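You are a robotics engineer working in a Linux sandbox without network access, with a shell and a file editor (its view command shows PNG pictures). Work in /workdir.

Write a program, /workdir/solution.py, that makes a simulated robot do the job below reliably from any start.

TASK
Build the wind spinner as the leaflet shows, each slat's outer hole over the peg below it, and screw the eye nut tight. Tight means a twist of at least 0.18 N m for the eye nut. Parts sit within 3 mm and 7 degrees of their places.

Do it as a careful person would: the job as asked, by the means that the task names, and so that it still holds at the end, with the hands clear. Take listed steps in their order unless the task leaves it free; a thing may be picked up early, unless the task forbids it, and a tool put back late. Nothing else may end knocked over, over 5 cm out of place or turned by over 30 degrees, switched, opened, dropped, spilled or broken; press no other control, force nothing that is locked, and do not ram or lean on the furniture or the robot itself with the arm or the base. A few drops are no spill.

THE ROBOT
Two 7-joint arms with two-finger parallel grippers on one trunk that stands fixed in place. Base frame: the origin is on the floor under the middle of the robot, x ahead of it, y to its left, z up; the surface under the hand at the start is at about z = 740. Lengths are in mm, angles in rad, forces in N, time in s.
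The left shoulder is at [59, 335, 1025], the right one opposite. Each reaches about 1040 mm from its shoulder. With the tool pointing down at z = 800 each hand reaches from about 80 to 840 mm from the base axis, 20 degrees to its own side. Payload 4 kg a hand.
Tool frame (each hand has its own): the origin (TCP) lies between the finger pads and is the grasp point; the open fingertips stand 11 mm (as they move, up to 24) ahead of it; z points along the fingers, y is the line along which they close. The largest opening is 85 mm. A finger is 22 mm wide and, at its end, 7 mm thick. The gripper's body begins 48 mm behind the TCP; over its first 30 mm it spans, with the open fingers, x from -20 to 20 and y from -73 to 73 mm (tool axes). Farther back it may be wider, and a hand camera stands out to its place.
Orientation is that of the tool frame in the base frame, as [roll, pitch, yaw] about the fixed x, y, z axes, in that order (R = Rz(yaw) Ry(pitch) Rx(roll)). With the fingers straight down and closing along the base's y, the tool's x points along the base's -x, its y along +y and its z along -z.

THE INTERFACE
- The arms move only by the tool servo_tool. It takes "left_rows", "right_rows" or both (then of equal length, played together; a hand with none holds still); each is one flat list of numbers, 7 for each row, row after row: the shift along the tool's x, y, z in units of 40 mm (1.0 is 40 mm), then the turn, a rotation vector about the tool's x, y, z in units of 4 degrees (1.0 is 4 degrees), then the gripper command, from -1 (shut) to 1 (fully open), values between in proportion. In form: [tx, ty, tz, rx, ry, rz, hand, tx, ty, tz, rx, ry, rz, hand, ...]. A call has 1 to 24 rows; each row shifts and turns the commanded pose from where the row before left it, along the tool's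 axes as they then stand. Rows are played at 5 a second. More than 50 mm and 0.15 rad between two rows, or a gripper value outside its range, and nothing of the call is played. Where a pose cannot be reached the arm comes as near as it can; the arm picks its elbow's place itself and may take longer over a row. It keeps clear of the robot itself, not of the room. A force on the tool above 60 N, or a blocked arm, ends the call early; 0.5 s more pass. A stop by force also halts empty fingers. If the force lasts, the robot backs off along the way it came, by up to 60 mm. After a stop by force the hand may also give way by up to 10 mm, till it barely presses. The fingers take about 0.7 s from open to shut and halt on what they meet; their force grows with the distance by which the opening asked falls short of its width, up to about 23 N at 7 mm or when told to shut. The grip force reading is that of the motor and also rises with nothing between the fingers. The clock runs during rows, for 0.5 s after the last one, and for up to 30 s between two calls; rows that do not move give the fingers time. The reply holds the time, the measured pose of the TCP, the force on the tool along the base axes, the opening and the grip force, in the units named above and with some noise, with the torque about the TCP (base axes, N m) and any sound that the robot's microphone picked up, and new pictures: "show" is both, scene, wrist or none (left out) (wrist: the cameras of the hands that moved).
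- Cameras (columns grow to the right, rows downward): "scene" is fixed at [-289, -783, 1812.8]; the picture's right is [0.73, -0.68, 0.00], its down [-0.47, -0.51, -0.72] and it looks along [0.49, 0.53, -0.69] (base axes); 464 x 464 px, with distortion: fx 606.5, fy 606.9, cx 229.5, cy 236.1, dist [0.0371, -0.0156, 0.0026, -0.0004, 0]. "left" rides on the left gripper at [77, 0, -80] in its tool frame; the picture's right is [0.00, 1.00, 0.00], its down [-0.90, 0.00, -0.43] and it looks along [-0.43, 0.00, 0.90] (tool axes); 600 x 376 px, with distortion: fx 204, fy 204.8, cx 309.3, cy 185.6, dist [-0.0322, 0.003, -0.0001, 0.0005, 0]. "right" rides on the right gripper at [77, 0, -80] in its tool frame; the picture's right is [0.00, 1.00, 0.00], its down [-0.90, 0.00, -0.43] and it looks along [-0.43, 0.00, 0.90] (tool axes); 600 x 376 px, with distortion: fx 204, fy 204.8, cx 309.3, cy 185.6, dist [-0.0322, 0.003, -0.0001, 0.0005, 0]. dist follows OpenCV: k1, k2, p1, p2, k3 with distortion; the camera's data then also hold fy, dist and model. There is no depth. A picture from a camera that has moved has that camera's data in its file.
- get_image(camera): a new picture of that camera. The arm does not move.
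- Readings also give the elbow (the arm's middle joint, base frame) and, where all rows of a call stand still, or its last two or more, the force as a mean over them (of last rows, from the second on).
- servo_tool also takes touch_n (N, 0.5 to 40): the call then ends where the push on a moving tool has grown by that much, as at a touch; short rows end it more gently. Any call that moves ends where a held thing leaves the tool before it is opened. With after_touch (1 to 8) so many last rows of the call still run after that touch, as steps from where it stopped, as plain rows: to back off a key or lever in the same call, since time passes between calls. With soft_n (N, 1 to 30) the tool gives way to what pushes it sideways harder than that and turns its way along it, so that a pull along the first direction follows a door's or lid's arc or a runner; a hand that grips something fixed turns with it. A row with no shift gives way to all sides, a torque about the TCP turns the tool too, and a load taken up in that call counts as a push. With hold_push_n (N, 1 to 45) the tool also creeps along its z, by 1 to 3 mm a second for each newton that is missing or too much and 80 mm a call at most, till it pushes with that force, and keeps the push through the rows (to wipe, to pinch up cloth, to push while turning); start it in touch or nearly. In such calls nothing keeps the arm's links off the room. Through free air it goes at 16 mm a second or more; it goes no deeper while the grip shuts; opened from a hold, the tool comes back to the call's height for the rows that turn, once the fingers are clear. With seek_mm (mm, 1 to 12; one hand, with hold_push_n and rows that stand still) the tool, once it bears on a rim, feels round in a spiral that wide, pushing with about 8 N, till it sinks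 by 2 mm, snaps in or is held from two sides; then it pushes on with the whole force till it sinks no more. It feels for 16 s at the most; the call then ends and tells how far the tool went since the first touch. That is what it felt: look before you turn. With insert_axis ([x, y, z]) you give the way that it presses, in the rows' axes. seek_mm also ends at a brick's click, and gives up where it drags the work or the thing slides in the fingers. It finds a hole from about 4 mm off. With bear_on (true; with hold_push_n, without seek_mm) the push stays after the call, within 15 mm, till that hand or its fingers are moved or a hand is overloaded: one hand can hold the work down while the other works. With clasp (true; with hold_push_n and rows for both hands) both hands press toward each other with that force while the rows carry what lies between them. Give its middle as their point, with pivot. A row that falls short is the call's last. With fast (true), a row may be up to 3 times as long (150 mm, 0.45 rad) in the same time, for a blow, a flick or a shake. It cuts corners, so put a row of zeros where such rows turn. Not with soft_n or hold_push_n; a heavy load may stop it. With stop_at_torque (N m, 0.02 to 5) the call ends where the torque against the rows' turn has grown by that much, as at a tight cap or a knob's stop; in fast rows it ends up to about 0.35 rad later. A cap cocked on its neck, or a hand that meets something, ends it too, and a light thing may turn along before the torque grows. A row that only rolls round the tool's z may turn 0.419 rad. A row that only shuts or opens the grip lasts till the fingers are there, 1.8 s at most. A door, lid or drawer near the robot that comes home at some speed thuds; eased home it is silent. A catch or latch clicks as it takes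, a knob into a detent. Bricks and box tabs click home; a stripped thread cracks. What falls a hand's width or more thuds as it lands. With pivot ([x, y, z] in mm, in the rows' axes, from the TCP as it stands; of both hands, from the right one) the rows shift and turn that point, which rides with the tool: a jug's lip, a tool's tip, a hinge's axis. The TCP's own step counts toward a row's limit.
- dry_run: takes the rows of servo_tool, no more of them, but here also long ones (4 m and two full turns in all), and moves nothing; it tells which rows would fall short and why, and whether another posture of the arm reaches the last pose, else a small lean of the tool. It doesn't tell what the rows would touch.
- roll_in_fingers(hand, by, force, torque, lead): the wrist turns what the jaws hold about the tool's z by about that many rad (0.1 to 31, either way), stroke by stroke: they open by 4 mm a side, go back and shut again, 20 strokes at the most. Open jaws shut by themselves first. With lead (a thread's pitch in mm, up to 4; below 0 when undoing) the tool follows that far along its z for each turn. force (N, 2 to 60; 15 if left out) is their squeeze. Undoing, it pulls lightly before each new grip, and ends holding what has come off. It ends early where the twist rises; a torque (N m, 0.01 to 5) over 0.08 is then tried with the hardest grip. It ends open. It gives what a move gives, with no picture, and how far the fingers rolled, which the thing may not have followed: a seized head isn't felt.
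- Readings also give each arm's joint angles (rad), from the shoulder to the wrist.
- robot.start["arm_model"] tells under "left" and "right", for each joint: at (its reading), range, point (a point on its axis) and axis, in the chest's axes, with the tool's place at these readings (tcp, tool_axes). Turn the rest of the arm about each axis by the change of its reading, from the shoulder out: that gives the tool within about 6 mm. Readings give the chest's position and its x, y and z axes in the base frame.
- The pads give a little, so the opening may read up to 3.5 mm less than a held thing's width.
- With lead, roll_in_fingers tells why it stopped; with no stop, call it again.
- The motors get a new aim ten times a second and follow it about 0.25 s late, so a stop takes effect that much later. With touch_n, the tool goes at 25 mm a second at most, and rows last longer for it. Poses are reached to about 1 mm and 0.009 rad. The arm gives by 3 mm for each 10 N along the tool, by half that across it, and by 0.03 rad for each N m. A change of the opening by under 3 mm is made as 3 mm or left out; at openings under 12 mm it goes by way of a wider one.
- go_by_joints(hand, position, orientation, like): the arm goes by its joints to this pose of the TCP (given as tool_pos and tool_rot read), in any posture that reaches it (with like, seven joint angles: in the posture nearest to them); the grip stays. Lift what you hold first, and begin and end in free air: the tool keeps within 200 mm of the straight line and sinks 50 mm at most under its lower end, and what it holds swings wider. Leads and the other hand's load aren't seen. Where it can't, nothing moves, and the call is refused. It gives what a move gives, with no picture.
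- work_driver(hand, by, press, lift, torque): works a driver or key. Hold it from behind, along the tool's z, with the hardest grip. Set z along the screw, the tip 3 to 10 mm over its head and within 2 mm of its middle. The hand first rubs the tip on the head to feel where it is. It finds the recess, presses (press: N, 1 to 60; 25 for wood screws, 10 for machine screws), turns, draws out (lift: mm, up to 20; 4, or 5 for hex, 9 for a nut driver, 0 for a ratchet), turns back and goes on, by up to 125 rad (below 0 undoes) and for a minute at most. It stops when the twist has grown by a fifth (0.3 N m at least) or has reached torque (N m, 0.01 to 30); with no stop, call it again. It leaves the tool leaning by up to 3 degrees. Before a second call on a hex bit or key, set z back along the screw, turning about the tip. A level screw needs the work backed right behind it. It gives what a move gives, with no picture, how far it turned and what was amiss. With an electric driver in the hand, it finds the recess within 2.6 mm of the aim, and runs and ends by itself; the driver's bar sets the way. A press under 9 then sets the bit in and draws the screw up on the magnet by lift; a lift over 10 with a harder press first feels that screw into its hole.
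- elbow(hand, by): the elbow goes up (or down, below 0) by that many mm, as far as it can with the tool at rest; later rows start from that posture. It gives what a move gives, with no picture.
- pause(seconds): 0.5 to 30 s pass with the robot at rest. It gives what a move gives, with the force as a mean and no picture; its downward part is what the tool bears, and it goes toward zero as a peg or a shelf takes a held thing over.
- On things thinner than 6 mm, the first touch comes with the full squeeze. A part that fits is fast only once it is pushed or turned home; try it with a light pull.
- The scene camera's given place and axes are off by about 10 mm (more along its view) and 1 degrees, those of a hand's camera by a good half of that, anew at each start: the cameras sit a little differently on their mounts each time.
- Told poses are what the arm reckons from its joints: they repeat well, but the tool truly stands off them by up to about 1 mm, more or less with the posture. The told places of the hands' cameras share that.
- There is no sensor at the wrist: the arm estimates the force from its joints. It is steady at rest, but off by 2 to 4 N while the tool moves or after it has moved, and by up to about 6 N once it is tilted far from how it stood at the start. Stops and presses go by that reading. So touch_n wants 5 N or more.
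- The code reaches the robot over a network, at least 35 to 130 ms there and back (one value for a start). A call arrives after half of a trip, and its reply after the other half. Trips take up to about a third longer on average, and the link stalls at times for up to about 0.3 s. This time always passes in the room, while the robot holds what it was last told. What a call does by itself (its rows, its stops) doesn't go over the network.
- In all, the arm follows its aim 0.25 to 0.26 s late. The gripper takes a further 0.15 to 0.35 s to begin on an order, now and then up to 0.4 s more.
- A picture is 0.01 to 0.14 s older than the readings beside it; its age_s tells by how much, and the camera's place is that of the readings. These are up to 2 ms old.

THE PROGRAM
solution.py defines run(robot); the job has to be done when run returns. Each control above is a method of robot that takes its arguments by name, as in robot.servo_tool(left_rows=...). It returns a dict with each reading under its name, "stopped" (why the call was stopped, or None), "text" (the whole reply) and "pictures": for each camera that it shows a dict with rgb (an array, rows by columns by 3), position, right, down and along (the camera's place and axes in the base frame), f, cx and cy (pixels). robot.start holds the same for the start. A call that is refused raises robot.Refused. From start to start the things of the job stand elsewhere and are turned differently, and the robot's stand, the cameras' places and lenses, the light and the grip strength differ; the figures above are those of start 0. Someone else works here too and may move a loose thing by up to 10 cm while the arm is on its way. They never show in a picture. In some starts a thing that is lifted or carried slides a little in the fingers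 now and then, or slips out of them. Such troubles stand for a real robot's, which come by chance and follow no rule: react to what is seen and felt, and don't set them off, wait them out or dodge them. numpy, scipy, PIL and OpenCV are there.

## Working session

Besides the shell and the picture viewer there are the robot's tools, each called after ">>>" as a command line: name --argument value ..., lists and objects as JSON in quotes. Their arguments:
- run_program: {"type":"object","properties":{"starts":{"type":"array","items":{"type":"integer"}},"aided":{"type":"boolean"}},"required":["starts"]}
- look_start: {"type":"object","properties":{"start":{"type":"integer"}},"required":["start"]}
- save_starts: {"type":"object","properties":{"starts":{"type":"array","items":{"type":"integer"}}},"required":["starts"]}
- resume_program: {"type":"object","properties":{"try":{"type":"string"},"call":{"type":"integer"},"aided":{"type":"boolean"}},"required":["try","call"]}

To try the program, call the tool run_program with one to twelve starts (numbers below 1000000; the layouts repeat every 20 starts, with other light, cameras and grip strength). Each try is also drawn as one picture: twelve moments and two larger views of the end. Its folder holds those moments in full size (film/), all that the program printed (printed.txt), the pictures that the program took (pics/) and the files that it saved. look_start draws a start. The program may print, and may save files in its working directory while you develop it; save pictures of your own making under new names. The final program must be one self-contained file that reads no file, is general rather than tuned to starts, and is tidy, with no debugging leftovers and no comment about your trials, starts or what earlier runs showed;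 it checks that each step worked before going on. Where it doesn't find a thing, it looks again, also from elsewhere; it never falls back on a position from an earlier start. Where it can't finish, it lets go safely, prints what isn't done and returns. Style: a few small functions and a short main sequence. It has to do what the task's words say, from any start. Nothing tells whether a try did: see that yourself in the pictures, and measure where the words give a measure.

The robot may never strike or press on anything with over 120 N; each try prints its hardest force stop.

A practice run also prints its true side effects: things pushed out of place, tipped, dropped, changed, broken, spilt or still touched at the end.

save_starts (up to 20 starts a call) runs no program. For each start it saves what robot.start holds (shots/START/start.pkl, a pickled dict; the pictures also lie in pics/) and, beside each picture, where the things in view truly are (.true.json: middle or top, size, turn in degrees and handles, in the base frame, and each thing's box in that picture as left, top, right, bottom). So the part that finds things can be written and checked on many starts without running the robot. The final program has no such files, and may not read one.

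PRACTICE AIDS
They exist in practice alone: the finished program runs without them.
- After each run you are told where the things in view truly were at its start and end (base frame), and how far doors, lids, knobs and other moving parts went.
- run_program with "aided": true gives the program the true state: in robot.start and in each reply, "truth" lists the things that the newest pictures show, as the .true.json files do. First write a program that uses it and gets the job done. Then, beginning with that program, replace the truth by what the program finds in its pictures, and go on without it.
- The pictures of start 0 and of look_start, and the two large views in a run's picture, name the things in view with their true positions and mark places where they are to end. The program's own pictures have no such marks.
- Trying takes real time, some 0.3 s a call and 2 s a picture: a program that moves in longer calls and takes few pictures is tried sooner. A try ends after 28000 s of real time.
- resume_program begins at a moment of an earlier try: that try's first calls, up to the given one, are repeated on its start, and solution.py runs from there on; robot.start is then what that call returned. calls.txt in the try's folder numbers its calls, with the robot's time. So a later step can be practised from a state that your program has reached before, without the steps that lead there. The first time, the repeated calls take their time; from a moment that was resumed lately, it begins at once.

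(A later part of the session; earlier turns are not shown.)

```bash
cd /workdir && ls -la . src surv | head -100 && cat src/a_geom.py src/b_parts.py
```

```text
.:
total 148
drwxr-xr-x  9 agent agent  4096 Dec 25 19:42 .
drwxr-xr-x 22 root  root   4096 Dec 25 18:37 ..
-rw-r--r--  1 agent agent  1830 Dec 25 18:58 col.py
-rw-r--r--  1 agent agent  1627 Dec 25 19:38 dev.py
-rw-r--r--  1 agent agent  2110 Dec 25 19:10 exp2.py
-rw-r--r--  1 agent agent  1993 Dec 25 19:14 exp3.py
-rw-r--r--  1 agent agent   406 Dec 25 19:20 exp4.py
-rw-r--r--  1 agent agent   942 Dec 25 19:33 exp5.py
-rw-r--r--  1 agent agent  1745 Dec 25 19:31 exp_common.py
-rw-r--r--  1 agent agent  3257 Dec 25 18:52 geo.py
-rw-r--r--  1 agent agent  3022 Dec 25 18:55 geo2.py
-rw-r--r--  1 agent agent   554 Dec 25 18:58 hd.py
-rw-r--r--  1 agent agent   889 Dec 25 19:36 leaf.py
-rw-r--r--  1 agent agent  2181 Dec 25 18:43 lib0.py
-rw-r--r--  1 agent agent   399 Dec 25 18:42 mont.py
-rw-r--r--  1 agent agent   228 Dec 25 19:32 mont2.py
drwxr-xr-x  2 agent agent  4096 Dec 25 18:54 my
drwxr-xr-x  2 agent agent  4096 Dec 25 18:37 pics
drwxr-xr-x 33 agent agent  4096 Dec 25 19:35 runs
drwxr-xr-x 22 agent agent  4096 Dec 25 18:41 shots
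-rw-r--r--  1 agent agent 28966 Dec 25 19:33 solution.py
drwxr-xr-x  2 agent agent  4096 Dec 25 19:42 src
drwxr-xr-x  3 agent agent  4096 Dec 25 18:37 start0
drwxr-xr-x  2 agent agent  4096 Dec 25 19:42 surv
-rw-r--r--  1 agent agent   530 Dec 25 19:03 t1.py
-rw-r--r--  1 agent agent   939 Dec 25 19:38 t2.py
-rw-r--r--  1 agent agent   661 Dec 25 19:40 t3.py
-rw-r--r--  1 agent agent  2250 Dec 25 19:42 t4.py
-rw-r--r--  1 agent agent   834 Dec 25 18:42 tab.py
-rw-r--r--  1 agent agent  2744 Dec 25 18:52 vis0.py

src:
total 52
drwxr-xr-x 2 agent agent 4096 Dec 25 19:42 .
drwxr-xr-x 9 agent agent 4096 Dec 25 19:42 ..
-rw-r--r-- 1 agent agent 4269 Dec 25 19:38 a_geom.py
-rw-r--r-- 1 agent agent 7258 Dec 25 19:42 b_parts.py
-rw-r--r-- 1 agent agent 9038 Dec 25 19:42 c_vision.py
-rw-r--r-- 1 agent agent 7506 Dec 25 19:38 d_hand.py
-rw-r--r-- 1 agent agent 6082 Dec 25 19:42 e_find.py

surv:
total 185328
drwxr-xr-x 2 agent agent    4096 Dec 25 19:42 .
drwxr-xr-x 9 agent agent    4096 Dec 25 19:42 ..
-rw-r--r-- 1 agent agent 9484837 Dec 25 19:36 0.pkl
-rw-r--r-- 1 agent agent    2808 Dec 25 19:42 0_found.pkl
-rw-r--r-- 1 agent agent 9484837 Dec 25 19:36 1.pkl
-rw-r--r-- 1 agent agent 9484837 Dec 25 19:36 10.pkl
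-rw-r--r-- 1 agent agent 9484837 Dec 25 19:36 11.pkl
-rw-r--r-- 1 agent agent 9484837 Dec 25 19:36 12.pkl
-rw-r--r-- 1 agent agent 9484837 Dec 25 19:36 13.pkl
-rw-r--r-- 1 agent agent 9484837 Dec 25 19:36 14.pkl
-rw-r--r-- 1 agent agent 9484837 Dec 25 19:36 15.pkl
-rw-r--r-- 1 agent agent 9484837 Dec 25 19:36 16.pkl
-rw-r--r-- 1 agent agent 9484837 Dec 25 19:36 17.pkl
-rw-r--r-- 1 agent agent 9484837 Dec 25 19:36 18.pkl
-rw-r--r-- 1 agent agent 9484837 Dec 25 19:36 19.pkl
-rw-r--r-- 1 agent agent    2808 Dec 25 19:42 1_found.pkl
-rw-r--r-- 1 agent agent 9484837 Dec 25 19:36 2.pkl
-rw-r--r-- 1 agent agent    2808 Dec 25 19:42 2_found.pkl
-rw-r--r-- 1 agent agent 9484837 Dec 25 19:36 3.pkl
-rw-r--r-- 1 agent agent    2808 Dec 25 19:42 3_found.pkl
-rw-r--r-- 1 agent agent 9484837 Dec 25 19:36 4.pkl
-rw-r--r-- 1 agent agent    2808 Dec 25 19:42 4_found.pkl
-rw-r--r-- 1 agent agent 9484837 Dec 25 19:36 5.pkl
-rw-r--r-- 1 agent agent    2639 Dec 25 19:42 5_found.pkl
-rw-r--r-- 1 agent agent 9484837 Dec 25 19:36 6.pkl
-rw-r--r-- 1 agent agent    2808 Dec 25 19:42 6_found.pkl
-rw-r--r-- 1 agent agent 9484837 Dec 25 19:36 7.pkl
-rw-r--r-- 1 agent agent    2808 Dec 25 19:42 7_found.pkl
-rw-r--r-- 1 agent agent 9484837 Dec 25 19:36 8.pkl
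-rw-r--r-- 1 agent agent    2808 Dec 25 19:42 8_found.pkl
-rw-r--r-- 1 agent agent 9484837 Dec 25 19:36 9.pkl
-rw-r--r-- 1 agent agent    2808 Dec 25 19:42 9_found.pkl
"""Builds the wind spinner: ten slats and a bead threaded on the rod, then the eye nut screwed tight.

Lengths are in mm, angles in degrees, poses are 4 x 4 matrices in the base frame.
"""
import itertools

import cv2
import numpy as np
from scipy.spatial.transform import Rotation

inv, norm = np.linalg.inv, np.linalg.norm


# ---------------------------------------------------------------- geometry

def pose(place=(0, 0, 0), axes=np.eye(3)):
    T = np.eye(4)
    T[:3, :3], T[:3, 3] = axes, place
    return T


def shift(x=0, y=0, z=0):
    return pose((x, y, z))


def raised(T, height):
    return shift(z=height) @ T


def turn(axes, *angles):
    """Turns about the moving axes, one after the other."""
    angles = angles if len(angles) > 1 else angles[0]
    return pose(axes=Rotation.from_euler(axes.upper(), angles, degrees=True).as_matrix())


def apply(T, points):
    return np.asarray(points, float) @ T[:3, :3].T + T[:3, 3]


def unit(v):
    return v / (norm(v, axis=-1, keepdims=True) + 1e-12)


def wrap(angle):
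    return (angle + 180) % 360 - 180


def heading(v):
    return np.degrees(np.arctan2(v[1], v[0]))


def tilt(T):
    return np.degrees(np.arccos(np.clip(T[2, 2], -1, 1)))


def level(T):
    """The same place and heading, standing upright."""
    return pose(T[:3, 3]) @ turn('z', heading(T[:, 0]))


def offset(A, B):
    """Shift and rotation vector (rad) that take pose A to pose B, along the base axes."""
    return np.r_[B[:3, 3] - A[:3, 3], Rotation.from_matrix(B[:3, :3] @ A[:3, :3].T).as_rotvec()]


def moved(T, step):
    return pose(T[:3, 3] + step[:3], Rotation.from_rotvec(step[3:]).as_matrix() @ T[:3, :3])


def tool(yaw=0, lean=0):
    """Fingers down. At yaw 0 the hand's camera looks toward +x; lean swings the fingertips that way."""
    return turn('zy', yaw, 180 - lean)


def grid(xs, ys, z):
    return np.stack([*np.meshgrid(xs, ys, indexing='ij'), np.full((len(xs), len(ys)), z)], -1).reshape(-1, 3)


def box(low, high, T=np.eye(4)):
    """A solid box as (pose of its middle, half sizes)."""
    low, high = np.array(low, float), np.array(high, float)
    return T @ pose((low + high) / 2), (high - low) / 2


def clearance(boxes, others):
    """The least gap between two sets of boxes along a separating axis, not above zero where they overlap."""
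    (A, a), (B, b) = (map(np.array, zip(*group)) for group in (boxes, others))
    u, v = np.broadcast_arrays(A[:, None, :3, :3].swapaxes(2, 3), B[None, :, :3, :3].swapaxes(2, 3))
    crossed = unit(np.cross(u[:, :, :, None], v[:, :, None])).reshape(len(A), len(B), 9, 3)
    axes = np.concatenate([u, v, crossed], 2)
    apart = abs(axes @ (B[None, :, :3, 3:] - A[:, None, :3, 3:]))
    spans = abs(axes @ u.swapaxes(2, 3)) @ a[:, None, :, None] + abs(axes @ v.swapaxes(2, 3)) @ b[None, :, :, None]
    return (apart - spans).max(2).min()


def hidden(points, eye, boxes):
    """Which of the points lie behind one of the boxes as seen from the eye."""
    blocked = np.zeros(len(points), bool)
    for T, half in boxes:
        start, ray = (eye - T[:3, 3]) @ T[:3, :3], (points - eye) @ T[:3, :3] + 1e-9
        a, b = (-half - start) / ray, (half - start) / ray
        enter, leave = np.minimum(a, b).max(1), np.maximum(a, b).min(1)
        blocked |= (enter < leave) & (enter < 0.985) & (leave > 0)
    return blocked


def tip_reach(opening):
    """How far the fingertips stand ahead of the TCP."""
    return np.sqrt(57.15 ** 2 - (opening / 2 - 5) ** 2) - 32.1


def finger_boxes(opening):
    tip, w = tip_reach(opening), opening / 2
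    steps = [(11, w, w + 7.5, tip - 15, tip), (11, w, w + 12, tip - 38, tip - 15),
             (19, w - 4, w + 27, tip - 55, tip - 38), (20, 12, max(62, w + 31), -90, tip - 55)]
    return [box((-x, min(s * a, s * b), z0), (x, max(s * a, s * b), z1))
            for x, a, b, z0, z1 in steps for s in (1, -1)]


PALM = box((-23, -43, -90), (23, 43, -46))
HAND_BODY = [PALM, box((-43, -43, -140), (43, 43, -82)),
             box((-50, -50, -360), (50, 50, -137)), box((-56, -18, -118), (-30, 18, -79)),
             box((58, -19, -120), (102, 19, -77)), box((30, -51, -170), (88, 51, -134))]


def hand_boxes(T, opening):
    return [(T @ middle, half) for middle, half in finger_boxes(opening) + HAND_BODY]


# ---------------------------------------------------------------- the parts' shapes

ORDER = ['blue', 'green', 'yellow', 'orange', 'red', 'red', 'orange', 'yellow', 'green', 'blue', 'bead']
LENGTH = {'blue': 80, 'green': 105, 'yellow': 130, 'orange': 155, 'red': 180}
WIDTH, THICK = 28, 13               # of every slat
ARM, PEG_TURN, PEG_HIGH = 24, 200, 8    # outer hole and peg lie this far from the rod, and this far apart
FOOT_HIGH, ROD_HIGH, BEAD_HIGH = 22, 179, 18
RING_HIGH, RING_RADIUS, RING_TUBE = 27.5, 13.3, 3.2
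TABLE_Z, BOARD_SIZE = 740, (800, 320, 15)

# hue and its tolerance, range of saturation, range of brightness; the grey board counts as neutral and 1
COLOURS = {'red': (2, 9, 0.42, 2, 0.15, 9), 'orange': (21, 8, 0.57, 2, 0.15, 9), 'yellow': (48, 9, 0.48, 2, 0.15, 9),
           'green': (132, 35, 0.25, 2, 0.15, 9), 'blue': (218, 18, 0.33, 2, 0.15, 9),
           'nut': (43, 10, 0.46, 2, 0.15, 9), 'glint': (52, 13, 0.12, 2, 1.9, 9),
           'bead': (32, 9, 0.22, 0.6, 0.4, 9), 'peg': (32, 14, 0.2, 0.58, 0.5, 9),
           'board': (0, 200, -1, 0.2, 0.6, 1.5), 'foot': (0, 200, -1, 0.28, -1, 0.82)}


def edge_line(a, b, out, outline, spacing=4):
    """Samples of an edge, one per row: place, direction, outward side, whether it is outline."""
    a, b = np.array(a, float), np.array(b, float)
    count = int(np.clip(norm(b - a) / spacing, 3, 30))
    places = a + np.linspace(0, 1, count + 2)[1:-1, None] * (b - a)
    return np.c_[places, np.tile([*unit(b - a), *out, outline], (count, 1))]


def edge_arc(middle, radius, count, outline=False, start=0.0, span=2 * np.pi):
    a = start + (np.arange(count) + 0.5) / count * span
    out = np.c_[np.cos(a), np.sin(a), 0 * a]
    return np.c_[middle + radius * out, -np.sin(a), np.cos(a), 0 * a, out, np.full(count, outline)]


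def box_edges(eye, low, high):
    """The edges that show. The far edge of a side seen at a grazing angle counts as outline only."""
    bounds, found = np.array([low, high], float), []
    for i, j, si, sj in itertools.product(range(3), range(3), (0, 1), (0, 1)):
        if i < j:
            ends = bounds.copy()
            ends[:, i], ends[:, j] = bounds[si, i], bounds[sj, j]
            out = np.zeros(3)
            out[i], out[j] = 2 * si - 1, 2 * sj - 1
            facing = (out * unit(eye - ends.mean(0)))[[i, j]]
            if facing.max() > 0:
                outline = facing.min() <= 0
                edge = edge_line(*ends, out, outline)
                narrow = facing[np.argmin((bounds[1] - bounds[0])[[j, i]])]
                found.append(np.c_[edge, np.full(len(edge), not (0 < narrow < 0.3 and outline))])
    return np.vstack(found)


def cylinder_edges(eye, radius, low, high, count):
    near = np.arctan2(eye[1], eye[0])
    half = np.arccos(min(radius / norm(eye[:2]), 1))
    found = []
    for a in (near - half, near + half):
        out = np.array([np.cos(a), np.sin(a), 0])
        found.append(edge_line(radius * out + [0, 0, low], radius * out + [0, 0, high], out, True, 2.5))
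    for z, face_shows, way in ((low, eye[2] < low, -1), (high, eye[2] > high, 1)):
        found.append(edge_arc([0, 0, z], radius, count, not face_shows, near - half, 2 * half))
        if face_shows:
            found.append(edge_arc([0, 0, z], radius, count, True, near + half, 2 * np.pi - 2 * half))
        else:
            found[-1][:, 6:9] = [0, 0, way]
    return np.vstack(found)


def sharp(*edges):
    """Marks edge samples as fit for exact measuring."""
    edges = np.vstack(edges)
    return np.c_[edges, np.ones(len(edges))]


class Part:
    """A thing of known shape. The origin is the middle of its underside."""
    low = high = None

    def __init__(self, name, T):
        self.name, self.T = name, T

    def boxes(self, T=None):
        return [box(self.low, self.high, self.T if T is None else T)]

    def edges(self, eye):
        return box_edges(eye, self.low, self.high)


class Board(Part):
    """The grey work board. Its origin is the middle of its top."""
    low, high = np.multiply(BOARD_SIZE, (-0.5, -0.5, -1)), np.multiply(BOARD_SIZE, (0.5, 0.5, 0))


class Slat(Part):
    """Its x points from the middle hole to the outer hole."""
    peg = apply(turn('z', PEG_TURN), [ARM, 0, THICK])

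    def __init__(self, name, T):
        super().__init__(name, T)
        self.length = LENGTH[name]
        self.low, self.high = (-self.length / 2, -WIDTH / 2, 0), (self.length / 2, WIDTH / 2, THICK)

    def edges(self, eye):
        z = THICK - 0.5 if eye[2] > THICK / 2 else 0.5
        holes = [edge_arc([x, 0, z], 3.35, 10) for x in (0, ARM)]
        edges = box_edges(eye, self.low, self.high)
        return np.vstack([edges, sharp(*holes)]) if abs(unit(eye)[2]) > 0.25 else edges


class Foot(Part):
    """The rod's foot. Its x points to the peg."""

    def boxes(self, T=None):
        return [box((-40, -17, 0), (40, 17, FOOT_HIGH - 2), self.T @ turn('z', angle)) for angle in (0, 45, 90, 135)]

    def edges(self, eye):
        return sharp(cylinder_edges(eye, 40, 0, 18, 24), edge_arc([ARM, 0, FOOT_HIGH + PEG_HIGH - 1], 2.7, 10))


class Rod(Part):
    """The rod by itself, with the foot's origin."""
    low, high = (-3, -3, 0), (3, 3, ROD_HIGH)

    def edges(self, eye):
        edges = cylinder_edges(eye, 3, ROD_HIGH - 75, ROD_HIGH - 2, 1)
        return sharp(edges[edges[:, 5] > 0.5])


class Bead(Part):
    low, high = (-15, -15, 0), (15, 15, BEAD_HIGH)

    def edges(self, eye):
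        side = cylinder_edges(eye, 14.9, 4, 14, 14)
        top = edge_arc([0, 0, BEAD_HIGH], 11, 28, True)
        rim = side[(side[:, 9] > 0) & ((side[:, 2] < 13.9) | (abs(unit(eye)[2]) > 0.75))]
        far = top[(top[:, :2] @ unit(eye[:2]) < -5) & (abs(unit(eye)[2]) < 0.65)]
        return sharp(rim, far, edge_arc([0, 0, BEAD_HIGH - 1 if eye[2] > 9 else 1], 3.3, 12))


class Nut(Part):
    """Its z is the thread's axis, toward the ring; the ring lies in the x-z plane."""
    core = np.vstack([edge_arc([0, 0, 2], 10, 8)[:, :3], edge_arc([0, 0, 11], 10, 8)[:, :3],
                      apply(shift(z=RING_HIGH) @ turn('x', 90), edge_arc([0, 0, 0], RING_RADIUS + 1, 16)[:, :3])])

    def boxes(self, T=None):
        T = self.T if T is None else T
        return [box((-11, -11, 0), (11, 11, 13), T), box((-16, -3, 13), (16, 3, 44), T)]

    def edges(self, eye):
        a = np.linspace(-0.8, np.pi + 0.8, 22)
        middle = np.c_[RING_RADIUS * np.cos(a), 0 * a, RING_HIGH + RING_RADIUS * np.sin(a)]
        along = np.c_[-np.sin(a), 0 * a, np.cos(a)]
        out = unit(np.cross(along, eye - middle))
        ring = [np.c_[middle + s * RING_TUBE * out, along, s * out, np.ones(len(a))] for s in (1, -1)]
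        edges = np.vstack([cylinder_edges(eye, 11.8, 0, 13, 12), *ring])
        edges = edges[edges[:, 9] > 0]
        # keep the samples past which the line of sight misses all the rest of the nut
        beside = edges[:, :3] + edges[:, 6:9]
        sight = beside[:, None] + np.arange(-30, 31, 2.0)[:, None] * unit(beside - eye)[:, None]
        x, y, z = np.moveaxis(sight, 2, 0)
        body = (np.hypot(x, y) < 11.5) & (z > 0) & (z < 13)
        tube = np.hypot(np.hypot(x, z - RING_HIGH) - RING_RADIUS, y) < RING_TUBE
        return sharp(edges[~(body | tube).any(1)])
```

```bash
cd /workdir && cat src/c_vision.py src/d_hand.py
```

```text
# ---------------------------------------------------------------- pictures and model fitting

class View:
    """A picture of a hand's camera."""

    def __init__(self, picture, hand):
        self.hand, self.tool = hand, hand.pose
        self.cover = [(self.tool @ T, half + 1) for T, half in [*finger_boxes(float(hand.read('opening'))), PALM]]
        axes = Rotation.from_matrix(np.c_[picture['right'], picture['down'], picture['along']])
        self.told = pose(picture['position'], axes.as_matrix())
        self.lens = np.array([[picture['f'], 0, picture['cx']], [0, picture['fy'], picture['cy']], [0, 0, 1]])
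        self.dist = np.array(picture['dist'], float)
        self.rgb = picture['rgb'].astype(np.float32)
        hand.grey = self.board_colour()
        self.rgb /= np.float32(hand.grey)
        self.hsv = cv2.cvtColor(cv2.GaussianBlur(self.rgb, (0, 0), 0.6), cv2.COLOR_RGB2HSV)
        self.masks = {}

    def board_colour(self):
        """How the grey board comes out in this picture."""
        points = self.hand.ground[self.shows(self.hand.ground)]
        colours = self.sample(self.rgb, points).clip(1) if len(points) else np.zeros((0, 3))
        grey = self.hand.grey
        for within in (0.35, 0.15, 0.08):
            near = np.ptp(np.log(colours / grey), axis=1) < within
            grey = np.median(colours[near], 0) if near.sum() > 40 else grey
        return grey

    @property
    def camera(self):
        return self.told @ self.hand.mount

    @property
    def eye(self):
        return self.camera[:3, 3]

    def mask(self, name):
        """How much each pixel looks like the named part, 0 to 1."""
        if name not in self.masks:
            hue, within, least, most, darkest, brightest = COLOURS[name]
            h, s, v = cv2.split(self.hsv)
            margins = [(within - abs(wrap(h - hue))) / 5, (s - least) / 0.16, (most - s) / 0.16,
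                       (v - darkest) / 0.1, (brightest - v) / 0.3]
            mask = np.prod([np.clip(margin + 0.5, 0, 1) for margin in margins], 0)
            self.masks[name] = np.maximum(mask, self.mask('glint')) if name == 'nut' else mask
        return self.masks[name]

    def pixels(self, points):
        local = apply(inv(self.camera), points)
        flat = np.clip(local[..., :2] / np.maximum(local[..., 2:], 1), -2, 2)
        x, y = flat[..., 0], flat[..., 1]
        (k1, k2, p1, p2, k3), r = self.dist, x * x + y * y
        bulge = 1 + r * (k1 + r * (k2 + r * k3))
        bent = np.stack([x * bulge + 2 * p1 * x * y + p2 * (r + 2 * x * x),
                         y * bulge + 2 * p2 * x * y + p1 * (r + 2 * y * y)], -1)
        return bent * self.lens[[0, 1], [0, 1]] + self.lens[:2, 2]

    def shows(self, points, covers=()):
        at = self.pixels(points)
        inside = ((at > 4) & (at < np.array(self.rgb.shape[1::-1]) - 5)).all(1)
        return inside & ~hidden(points, self.eye, [*self.cover, *covers])

    def weights(self, points, covers=()):
        """How well the points show: best from near and from straight above."""
        sight = self.eye - points
        return self.shows(points, covers) * (300 * sight[:, 2] / (sight ** 2).sum(1)) ** 2

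    def sample(self, image, points):
        return read_pixels(image, self.pixels(points))


def read_pixels(image, at):
    grid = np.float32(at if at.ndim == 3 else at[None])
    values = cv2.remap(image, grid, None, cv2.INTER_CUBIC, borderMode=cv2.BORDER_REPLICATE)
    return values if at.ndim == 3 else values[0]


def find_edges(image, at, across, reach):
    """Distance in pixels along 'across' to the nearest strong edge, NaN where there is none.

    In a mask the edge must lead from inside to outside; in a colour picture any change counts.
    """
    steps = np.arange(-reach - 1.5, reach + 1.6, 0.5)
    line = at[:, None] + steps[:, None] * across[:, None]
    profile = sum(read_pixels(image, line + a * across[:, None, ::-1] * [1, -1]) for a in (-0.8, 0, 0.8)) / 3
    change = profile[:, :-3] - profile[:, 3:]
    change, least = (norm(change, axis=2), 0.09) if image.ndim == 3 else (change, 0.12)
    steps = (steps[4:-1] + steps[1:-4]) / 2
    before, here, after = change[:, :-2], change[:, 1:-1], change[:, 2:]
    peaks = here * (here >= after) * (here > before) * (here > least)
    best = np.arange(len(at)), np.argmax(peaks * np.exp(-0.5 * (steps / reach) ** 2), 1)
    bend = np.minimum(before[best] - 2 * here[best] + after[best], -1e-6)
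    return np.where(peaks[best] > 0, steps[best[1]] + 0.25 * (before[best] - after[best]) / bend, np.nan)


def measure(part, view, reach, covers=()):
    """Edge samples of the part in the view: their places, pixels per mm of shift, and misses in pixels.

    A wide search follows the outline of the part's colour, a narrow one all of its edges.
    """
    edges = part.edges(apply(inv(part.T), view.eye))
    by_colour = reach > 3 and part.name in (*LENGTH, 'bead', 'nut')
    edges = edges[edges[:, 9 if by_colour else 10] > 0]
    points = apply(part.T, edges[:, :3])
    shown = view.shows(points, covers)
    if shown.sum() < 10 or norm(points[0] - view.eye) > 620:
        return np.zeros((0, 3)), np.zeros((0, 3)), np.zeros(0)
    edges, points = edges[shown], points[shown]
    at = view.pixels(points)
    slope = np.stack([view.pixels(points + 0.1 * e) - at for e in np.eye(3)], -1) * 10
    along, out = (np.einsum('nij,nj->ni', slope, edges[:, k:k + 3] @ part.T[:3, :3].T) for k in (3, 6))
    across = unit(along[:, ::-1] * [1, -1])
    across *= np.where((across * out).sum(1) < 0, -1, 1)[:, None]
    miss = find_edges(view.mask(part.name) if by_colour else view.rgb, at, across, reach)
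    return points, np.einsum('ni,nij->nj', across, slope), miss


FREE, FLAT = (20, 20, 20, 20, 20, 20), (20, 20, 0.5, 0.02, 0.02, 20)
COARSE, FINE = (12, 9, 6, 4, 4), (3, 2.5, 2, 1.5, 1.5)


def fit(parts, views, reaches, slack=FREE, axes=np.eye(3), covers=(), calibrate=False):
    """Moves the parts (and the cameras on their mounts) till the edges in the views agree with them.

    slack says how far (mm, degrees) a part may stray from its present pose along and about the axes.
    """
    hands = list({view.hand.name: view.hand for view in views}.values()) if calibrate else []
    things, frame = len(parts) + len(hands), np.kron(np.eye(2), axes)
    stiff = [frame @ np.diag((np.array(s) * np.repeat([1, np.pi / 180], 3)) ** -2.0) @ frame.T
             for s in [slack] * len(parts) + [(6, 6, 6, 0.8, 0.8, 0.8)] * len(hands)]
    prior = np.einsum('ab,aij->aibj', np.eye(things), stiff).reshape(6 * things, -1)
    homes = [part.T for part in parts]
    for reach in reaches:
        slopes, misses = [np.zeros((0, 6 * things))], [np.zeros(0)]
        for (k, part), view in itertools.product(enumerate(parts), views):
            points, slope, miss = measure(part, view, reach, covers)
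            rows = np.zeros((len(points), things, 6))
            rows[:, k] = np.c_[slope, np.cross(points - part.T[:3, 3], slope)]
            if calibrate:
                own = np.kron(np.eye(2), view.told[:3, :3])
                rows[:, len(parts) + hands.index(view.hand)] = -np.c_[slope, np.cross(points - view.eye, slope)] @ own
            slopes.append(rows[np.isfinite(miss)].reshape(-1, 6 * things))
            misses.append(miss[np.isfinite(miss)])
        strayed = np.concatenate([offset(home, part.T) for home, part in zip(homes, parts)]
                                 + [offset(np.eye(4), hand.mount) for hand in hands])
        step = robust_step(np.vstack(slopes), np.concatenate(misses), prior, strayed, reach).reshape(-1, 6)
        for part, change in zip(parts, step):
            part.T = moved(part.T, change)
        for hand, change in zip(hands, step[len(parts):]):
            hand.mount = moved(hand.mount, change)


def robust_step(slopes, misses, prior, strayed, reach):
    """A least squares step that pays little heed to stray edges."""
    step = np.zeros(len(prior))
    for spread in reach * np.array([0.8, 0.5, 0.3, 0.25]):
        weighted = slopes.T / (1 + ((misses - slopes @ step) / spread) ** 2) / (0.5 * reach) ** 2
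        step = np.linalg.solve(weighted @ slopes + prior, weighted @ misses - prior @ strayed)
    return step


def agreement(part, views, covers=()):
    """The share of the part's edges that the views show just where its pose puts them."""
    miss = np.concatenate([measure(part, view, 2, covers)[2] for view in views])
    return float((abs(miss) < 0.8).mean()) if len(miss) else 0.0


def votes(name, points, views, covers=(), doubt=0.05):
    """How far the views agree that the points have the named colour, 0 to 1."""
    weights = [view.weights(points, covers) for view in views]
    return sum(w * view.sample(view.mask(name), points) for w, view in zip(weights, views)) / (sum(weights) + doubt)


def best_views(place, views, count=6):
    rated = sorted(((view.weights(place[None])[0], k) for k, view in enumerate(views)), reverse=True)
    return [views[k] for weight, k in rated[:count] if weight > 0]


# ---------------------------------------------------------------- arms and hands

class Halt(Exception):
    """The job cannot go on safely."""


class Arm:
    """The arm's geometry, to choose postures with a high elbow and room in every joint."""

    def __init__(self, start, name):
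        model = start['arm_model'][name]
        self.at, self.range, self.axis = (np.array(model[key]) for key in ('at', 'range', 'axis'))
        self.point = np.array(model['point']) + start['chest position']
        self.tool = pose(np.add(model['tcp'], start['chest position']), np.transpose(model['tool_axes']))
        chain = np.vstack([self.point[1::2], self.tool[:3, 3]])
        self.links = norm(np.diff(chain, axis=0), axis=1)
        self.shoulder = np.r_[self.point[0, :2], chain[0, 2]]
        self.sense = np.sign(self.axis[2] @ (chain[1] - chain[0]))

    def place(self, joints):
        T = np.eye(4)
        for point, axis, angle in zip(self.point, self.axis, joints - self.at):
            T = T @ pose(point, cv2.Rodrigues(axis * angle)[0]) @ pose(-point)
        return T @ self.tool

    def joints(self, T, swivel):
        """Joint angles for the pose, with the elbow swung from its highest place. None if out of reach."""
        upper, fore, hand = self.links
        span = T[:3, 3] - hand * T[:3, 2] - self.shoulder
        ahead = (upper ** 2 - fore ** 2 + span @ span) / (2 * norm(span))
        if abs(ahead) >= upper:
            return None
        way = unit(span)
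        above = cv2.Rodrigues(way * np.radians(swivel))[0] @ unit([0, 0, 1] - way[2] * way)
        elbow = ahead * way + np.sqrt(upper ** 2 - ahead ** 2) * above
        u, f, t = unit(elbow), unit(span - elbow), T[:3, 2]
        hinge = np.cross(u, f)
        first = np.array([-u[1], u[0], 0]) * (1 if u[:2] @ way[:2] > 0 else -1)
        goals = [first, self.sense * u, hinge, self.sense * f, np.cross(f, t), self.sense * t, T[:3, 0]]
        R, joints = np.eye(3), []
        for own, carried, goal in zip(self.axis, [*self.axis[1:], self.tool[:3, 0]], goals):
            axis, now = R @ own, R @ carried
            joints.append(np.arctan2(np.linalg.det([axis, now, goal]), now @ goal - (now @ axis) * (goal @ axis)))
            R = cv2.Rodrigues(axis * joints[-1])[0] @ R
        return (self.at + joints + np.pi) % (2 * np.pi) - np.pi

    def swivel(self, *poses):
        """The best swing of the elbow for all the poses, and how much room it leaves (below 0: too little)."""
        options = []
        for swivel in (0, 20, -20, 40, -40, 55, -55):
            joints = [self.joints(T, swivel) for T in poses]
            if any(q is None for q in joints):
                return 0, -1
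            room = np.minimum(joints - self.range[:, 0] - [0, 0, 0, 0.3, 0, 0, 0], self.range[:, 1] - joints)
            room = min((room / [0.3, 0.1, 0.3, 0.08, 0.3, 0.12, 0.3]).min() - 1, 1)
            options.append((room - abs(swivel) / 100, swivel, room))
            if room == 1:
                break
        return max(options)[1:]


class Hand:
    """One arm with its gripper and camera."""

    def __init__(self, robot, name):
        self.robot, self.name, self.arm = robot, name, Arm(robot.start, name)
        self.side = 1 if name == 'left' else -1
        self.reading = robot.start
        self.aim = self.pose            # the commanded pose, from which the next rows count
        self.gap = 85                   # the commanded opening
        self.mount = np.eye(4)          # where the camera truly sits, seen from where it is told to sit
        self.grey = np.array([95., 95, 95])     # how the board looks to the camera
        self.ground = grid(range(300, 580, 8), range(-330, 330, 8), TABLE_Z + 15)      # points on the board
        self.load = None                # the part in the fingers
        self.grip = None                # its pose in the tool frame

    def read(self, what):
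        return np.array(self.reading[f'{self.name}_{what}'])

    @property
    def pose(self):
        return pose(self.read('tool_pos'), Rotation.from_euler('xyz', self.read('tool_rot')).as_matrix())

    def boxes(self, T):
        """The hand and what it holds, with the tool at the pose."""
        return hand_boxes(T, float(self.read('opening'))) + (self.load.boxes(T @ self.grip) if self.load else [])

    def rows(self, path, stride=45, swing=8):
        """Rows that lead from the commanded pose through the poses of the path."""
        rows, last = [], self.aim
        for goal in path:
            step = offset(last, goal)
            count = int(np.ceil(max(norm(step[:3]) / stride, np.degrees(norm(step[3:])) / swing, 1e-3)))
            for _ in range(count):
                local = step.reshape(2, 3) @ last[:3, :3] / count
                rows.append([*local[0] / 40, *np.degrees(local[1]) / 4, self.gap / 42.5 - 1])
                last = moved(last, step / count)
        return rows

    def play(self, rows, show='none', **options):
        for first in range(0, len(rows), 24):
            flat = [float(x) for row in rows[first:first + 24] for x in row]
            self.reading = self.robot.servo_tool(**{f'{self.name}_rows': flat}, **options,
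                                                 show=show if first + 24 >= len(rows) else 'none')
            if self.reading['stopped']:
                return False
        return True

    def go(self, *path, stride=45, swing=8, **options):
        """Moves along straight lines. Tells whether the hand arrived."""
        return self.arrive(path[-1], self.play(self.rows(path, stride, swing), **options))

    def arrive(self, goal, ran):
        miss = offset(self.pose, goal)
        arrived = ran and norm(miss[:3]) < 4 and norm(miss[3:]) < 0.03
        self.aim = goal if arrived else self.pose
        return arrived

    def fly(self, goal, obstacles, then=()):
        """Goes by the joints, as high as the obstacles need, into a posture that suits the poses that follow."""
        swivel = self.arm.swivel(goal, *then)[0]
        floor = min(self.aim[2, 3], goal[2, 3])
        for height in floor + np.arange(0, 400, 25):
            first, last = (raised(T, max(height - T[2, 3], 0)) for T in (self.aim, goal))
            joints = self.arm.joints(last, swivel)
            if joints is None:
                break
            way = [self.arm.place(q) for q in np.linspace(self.read('joint angles'), joints, 14)]
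            way = [raised(T, (first[2, 3] - self.aim[2, 3]) * share) for T, share in zip(way, np.linspace(1, 0, 14))]
            if all(clearance(self.boxes(T), obstacles) > 20 for T in way):
                if first[2, 3] > self.aim[2, 3] + 1:
                    self.go(first)
                if self.swing_to(last, joints):
                    return height <= goal[2, 3] or self.go(goal)
        return False

    def swing_to(self, T, joints):
        angles = Rotation.from_matrix(T[:3, :3]).as_euler('xyz')
        try:
            self.reading = self.robot.go_by_joints(hand=self.name, position=T[:3, 3].tolist(),
                                                   orientation=angles.tolist(), like=joints.tolist())
        except self.robot.Refused:
            return False
        return self.arrive(T, not self.reading['stopped'])

    def set_gap(self, gap):
        self.gap = gap
        self.go(self.aim)
        return float(self.read('opening'))

    def look(self):
        self.go(self.aim, show='wrist')
        return View(self.reading['pictures'][self.name], self)
```

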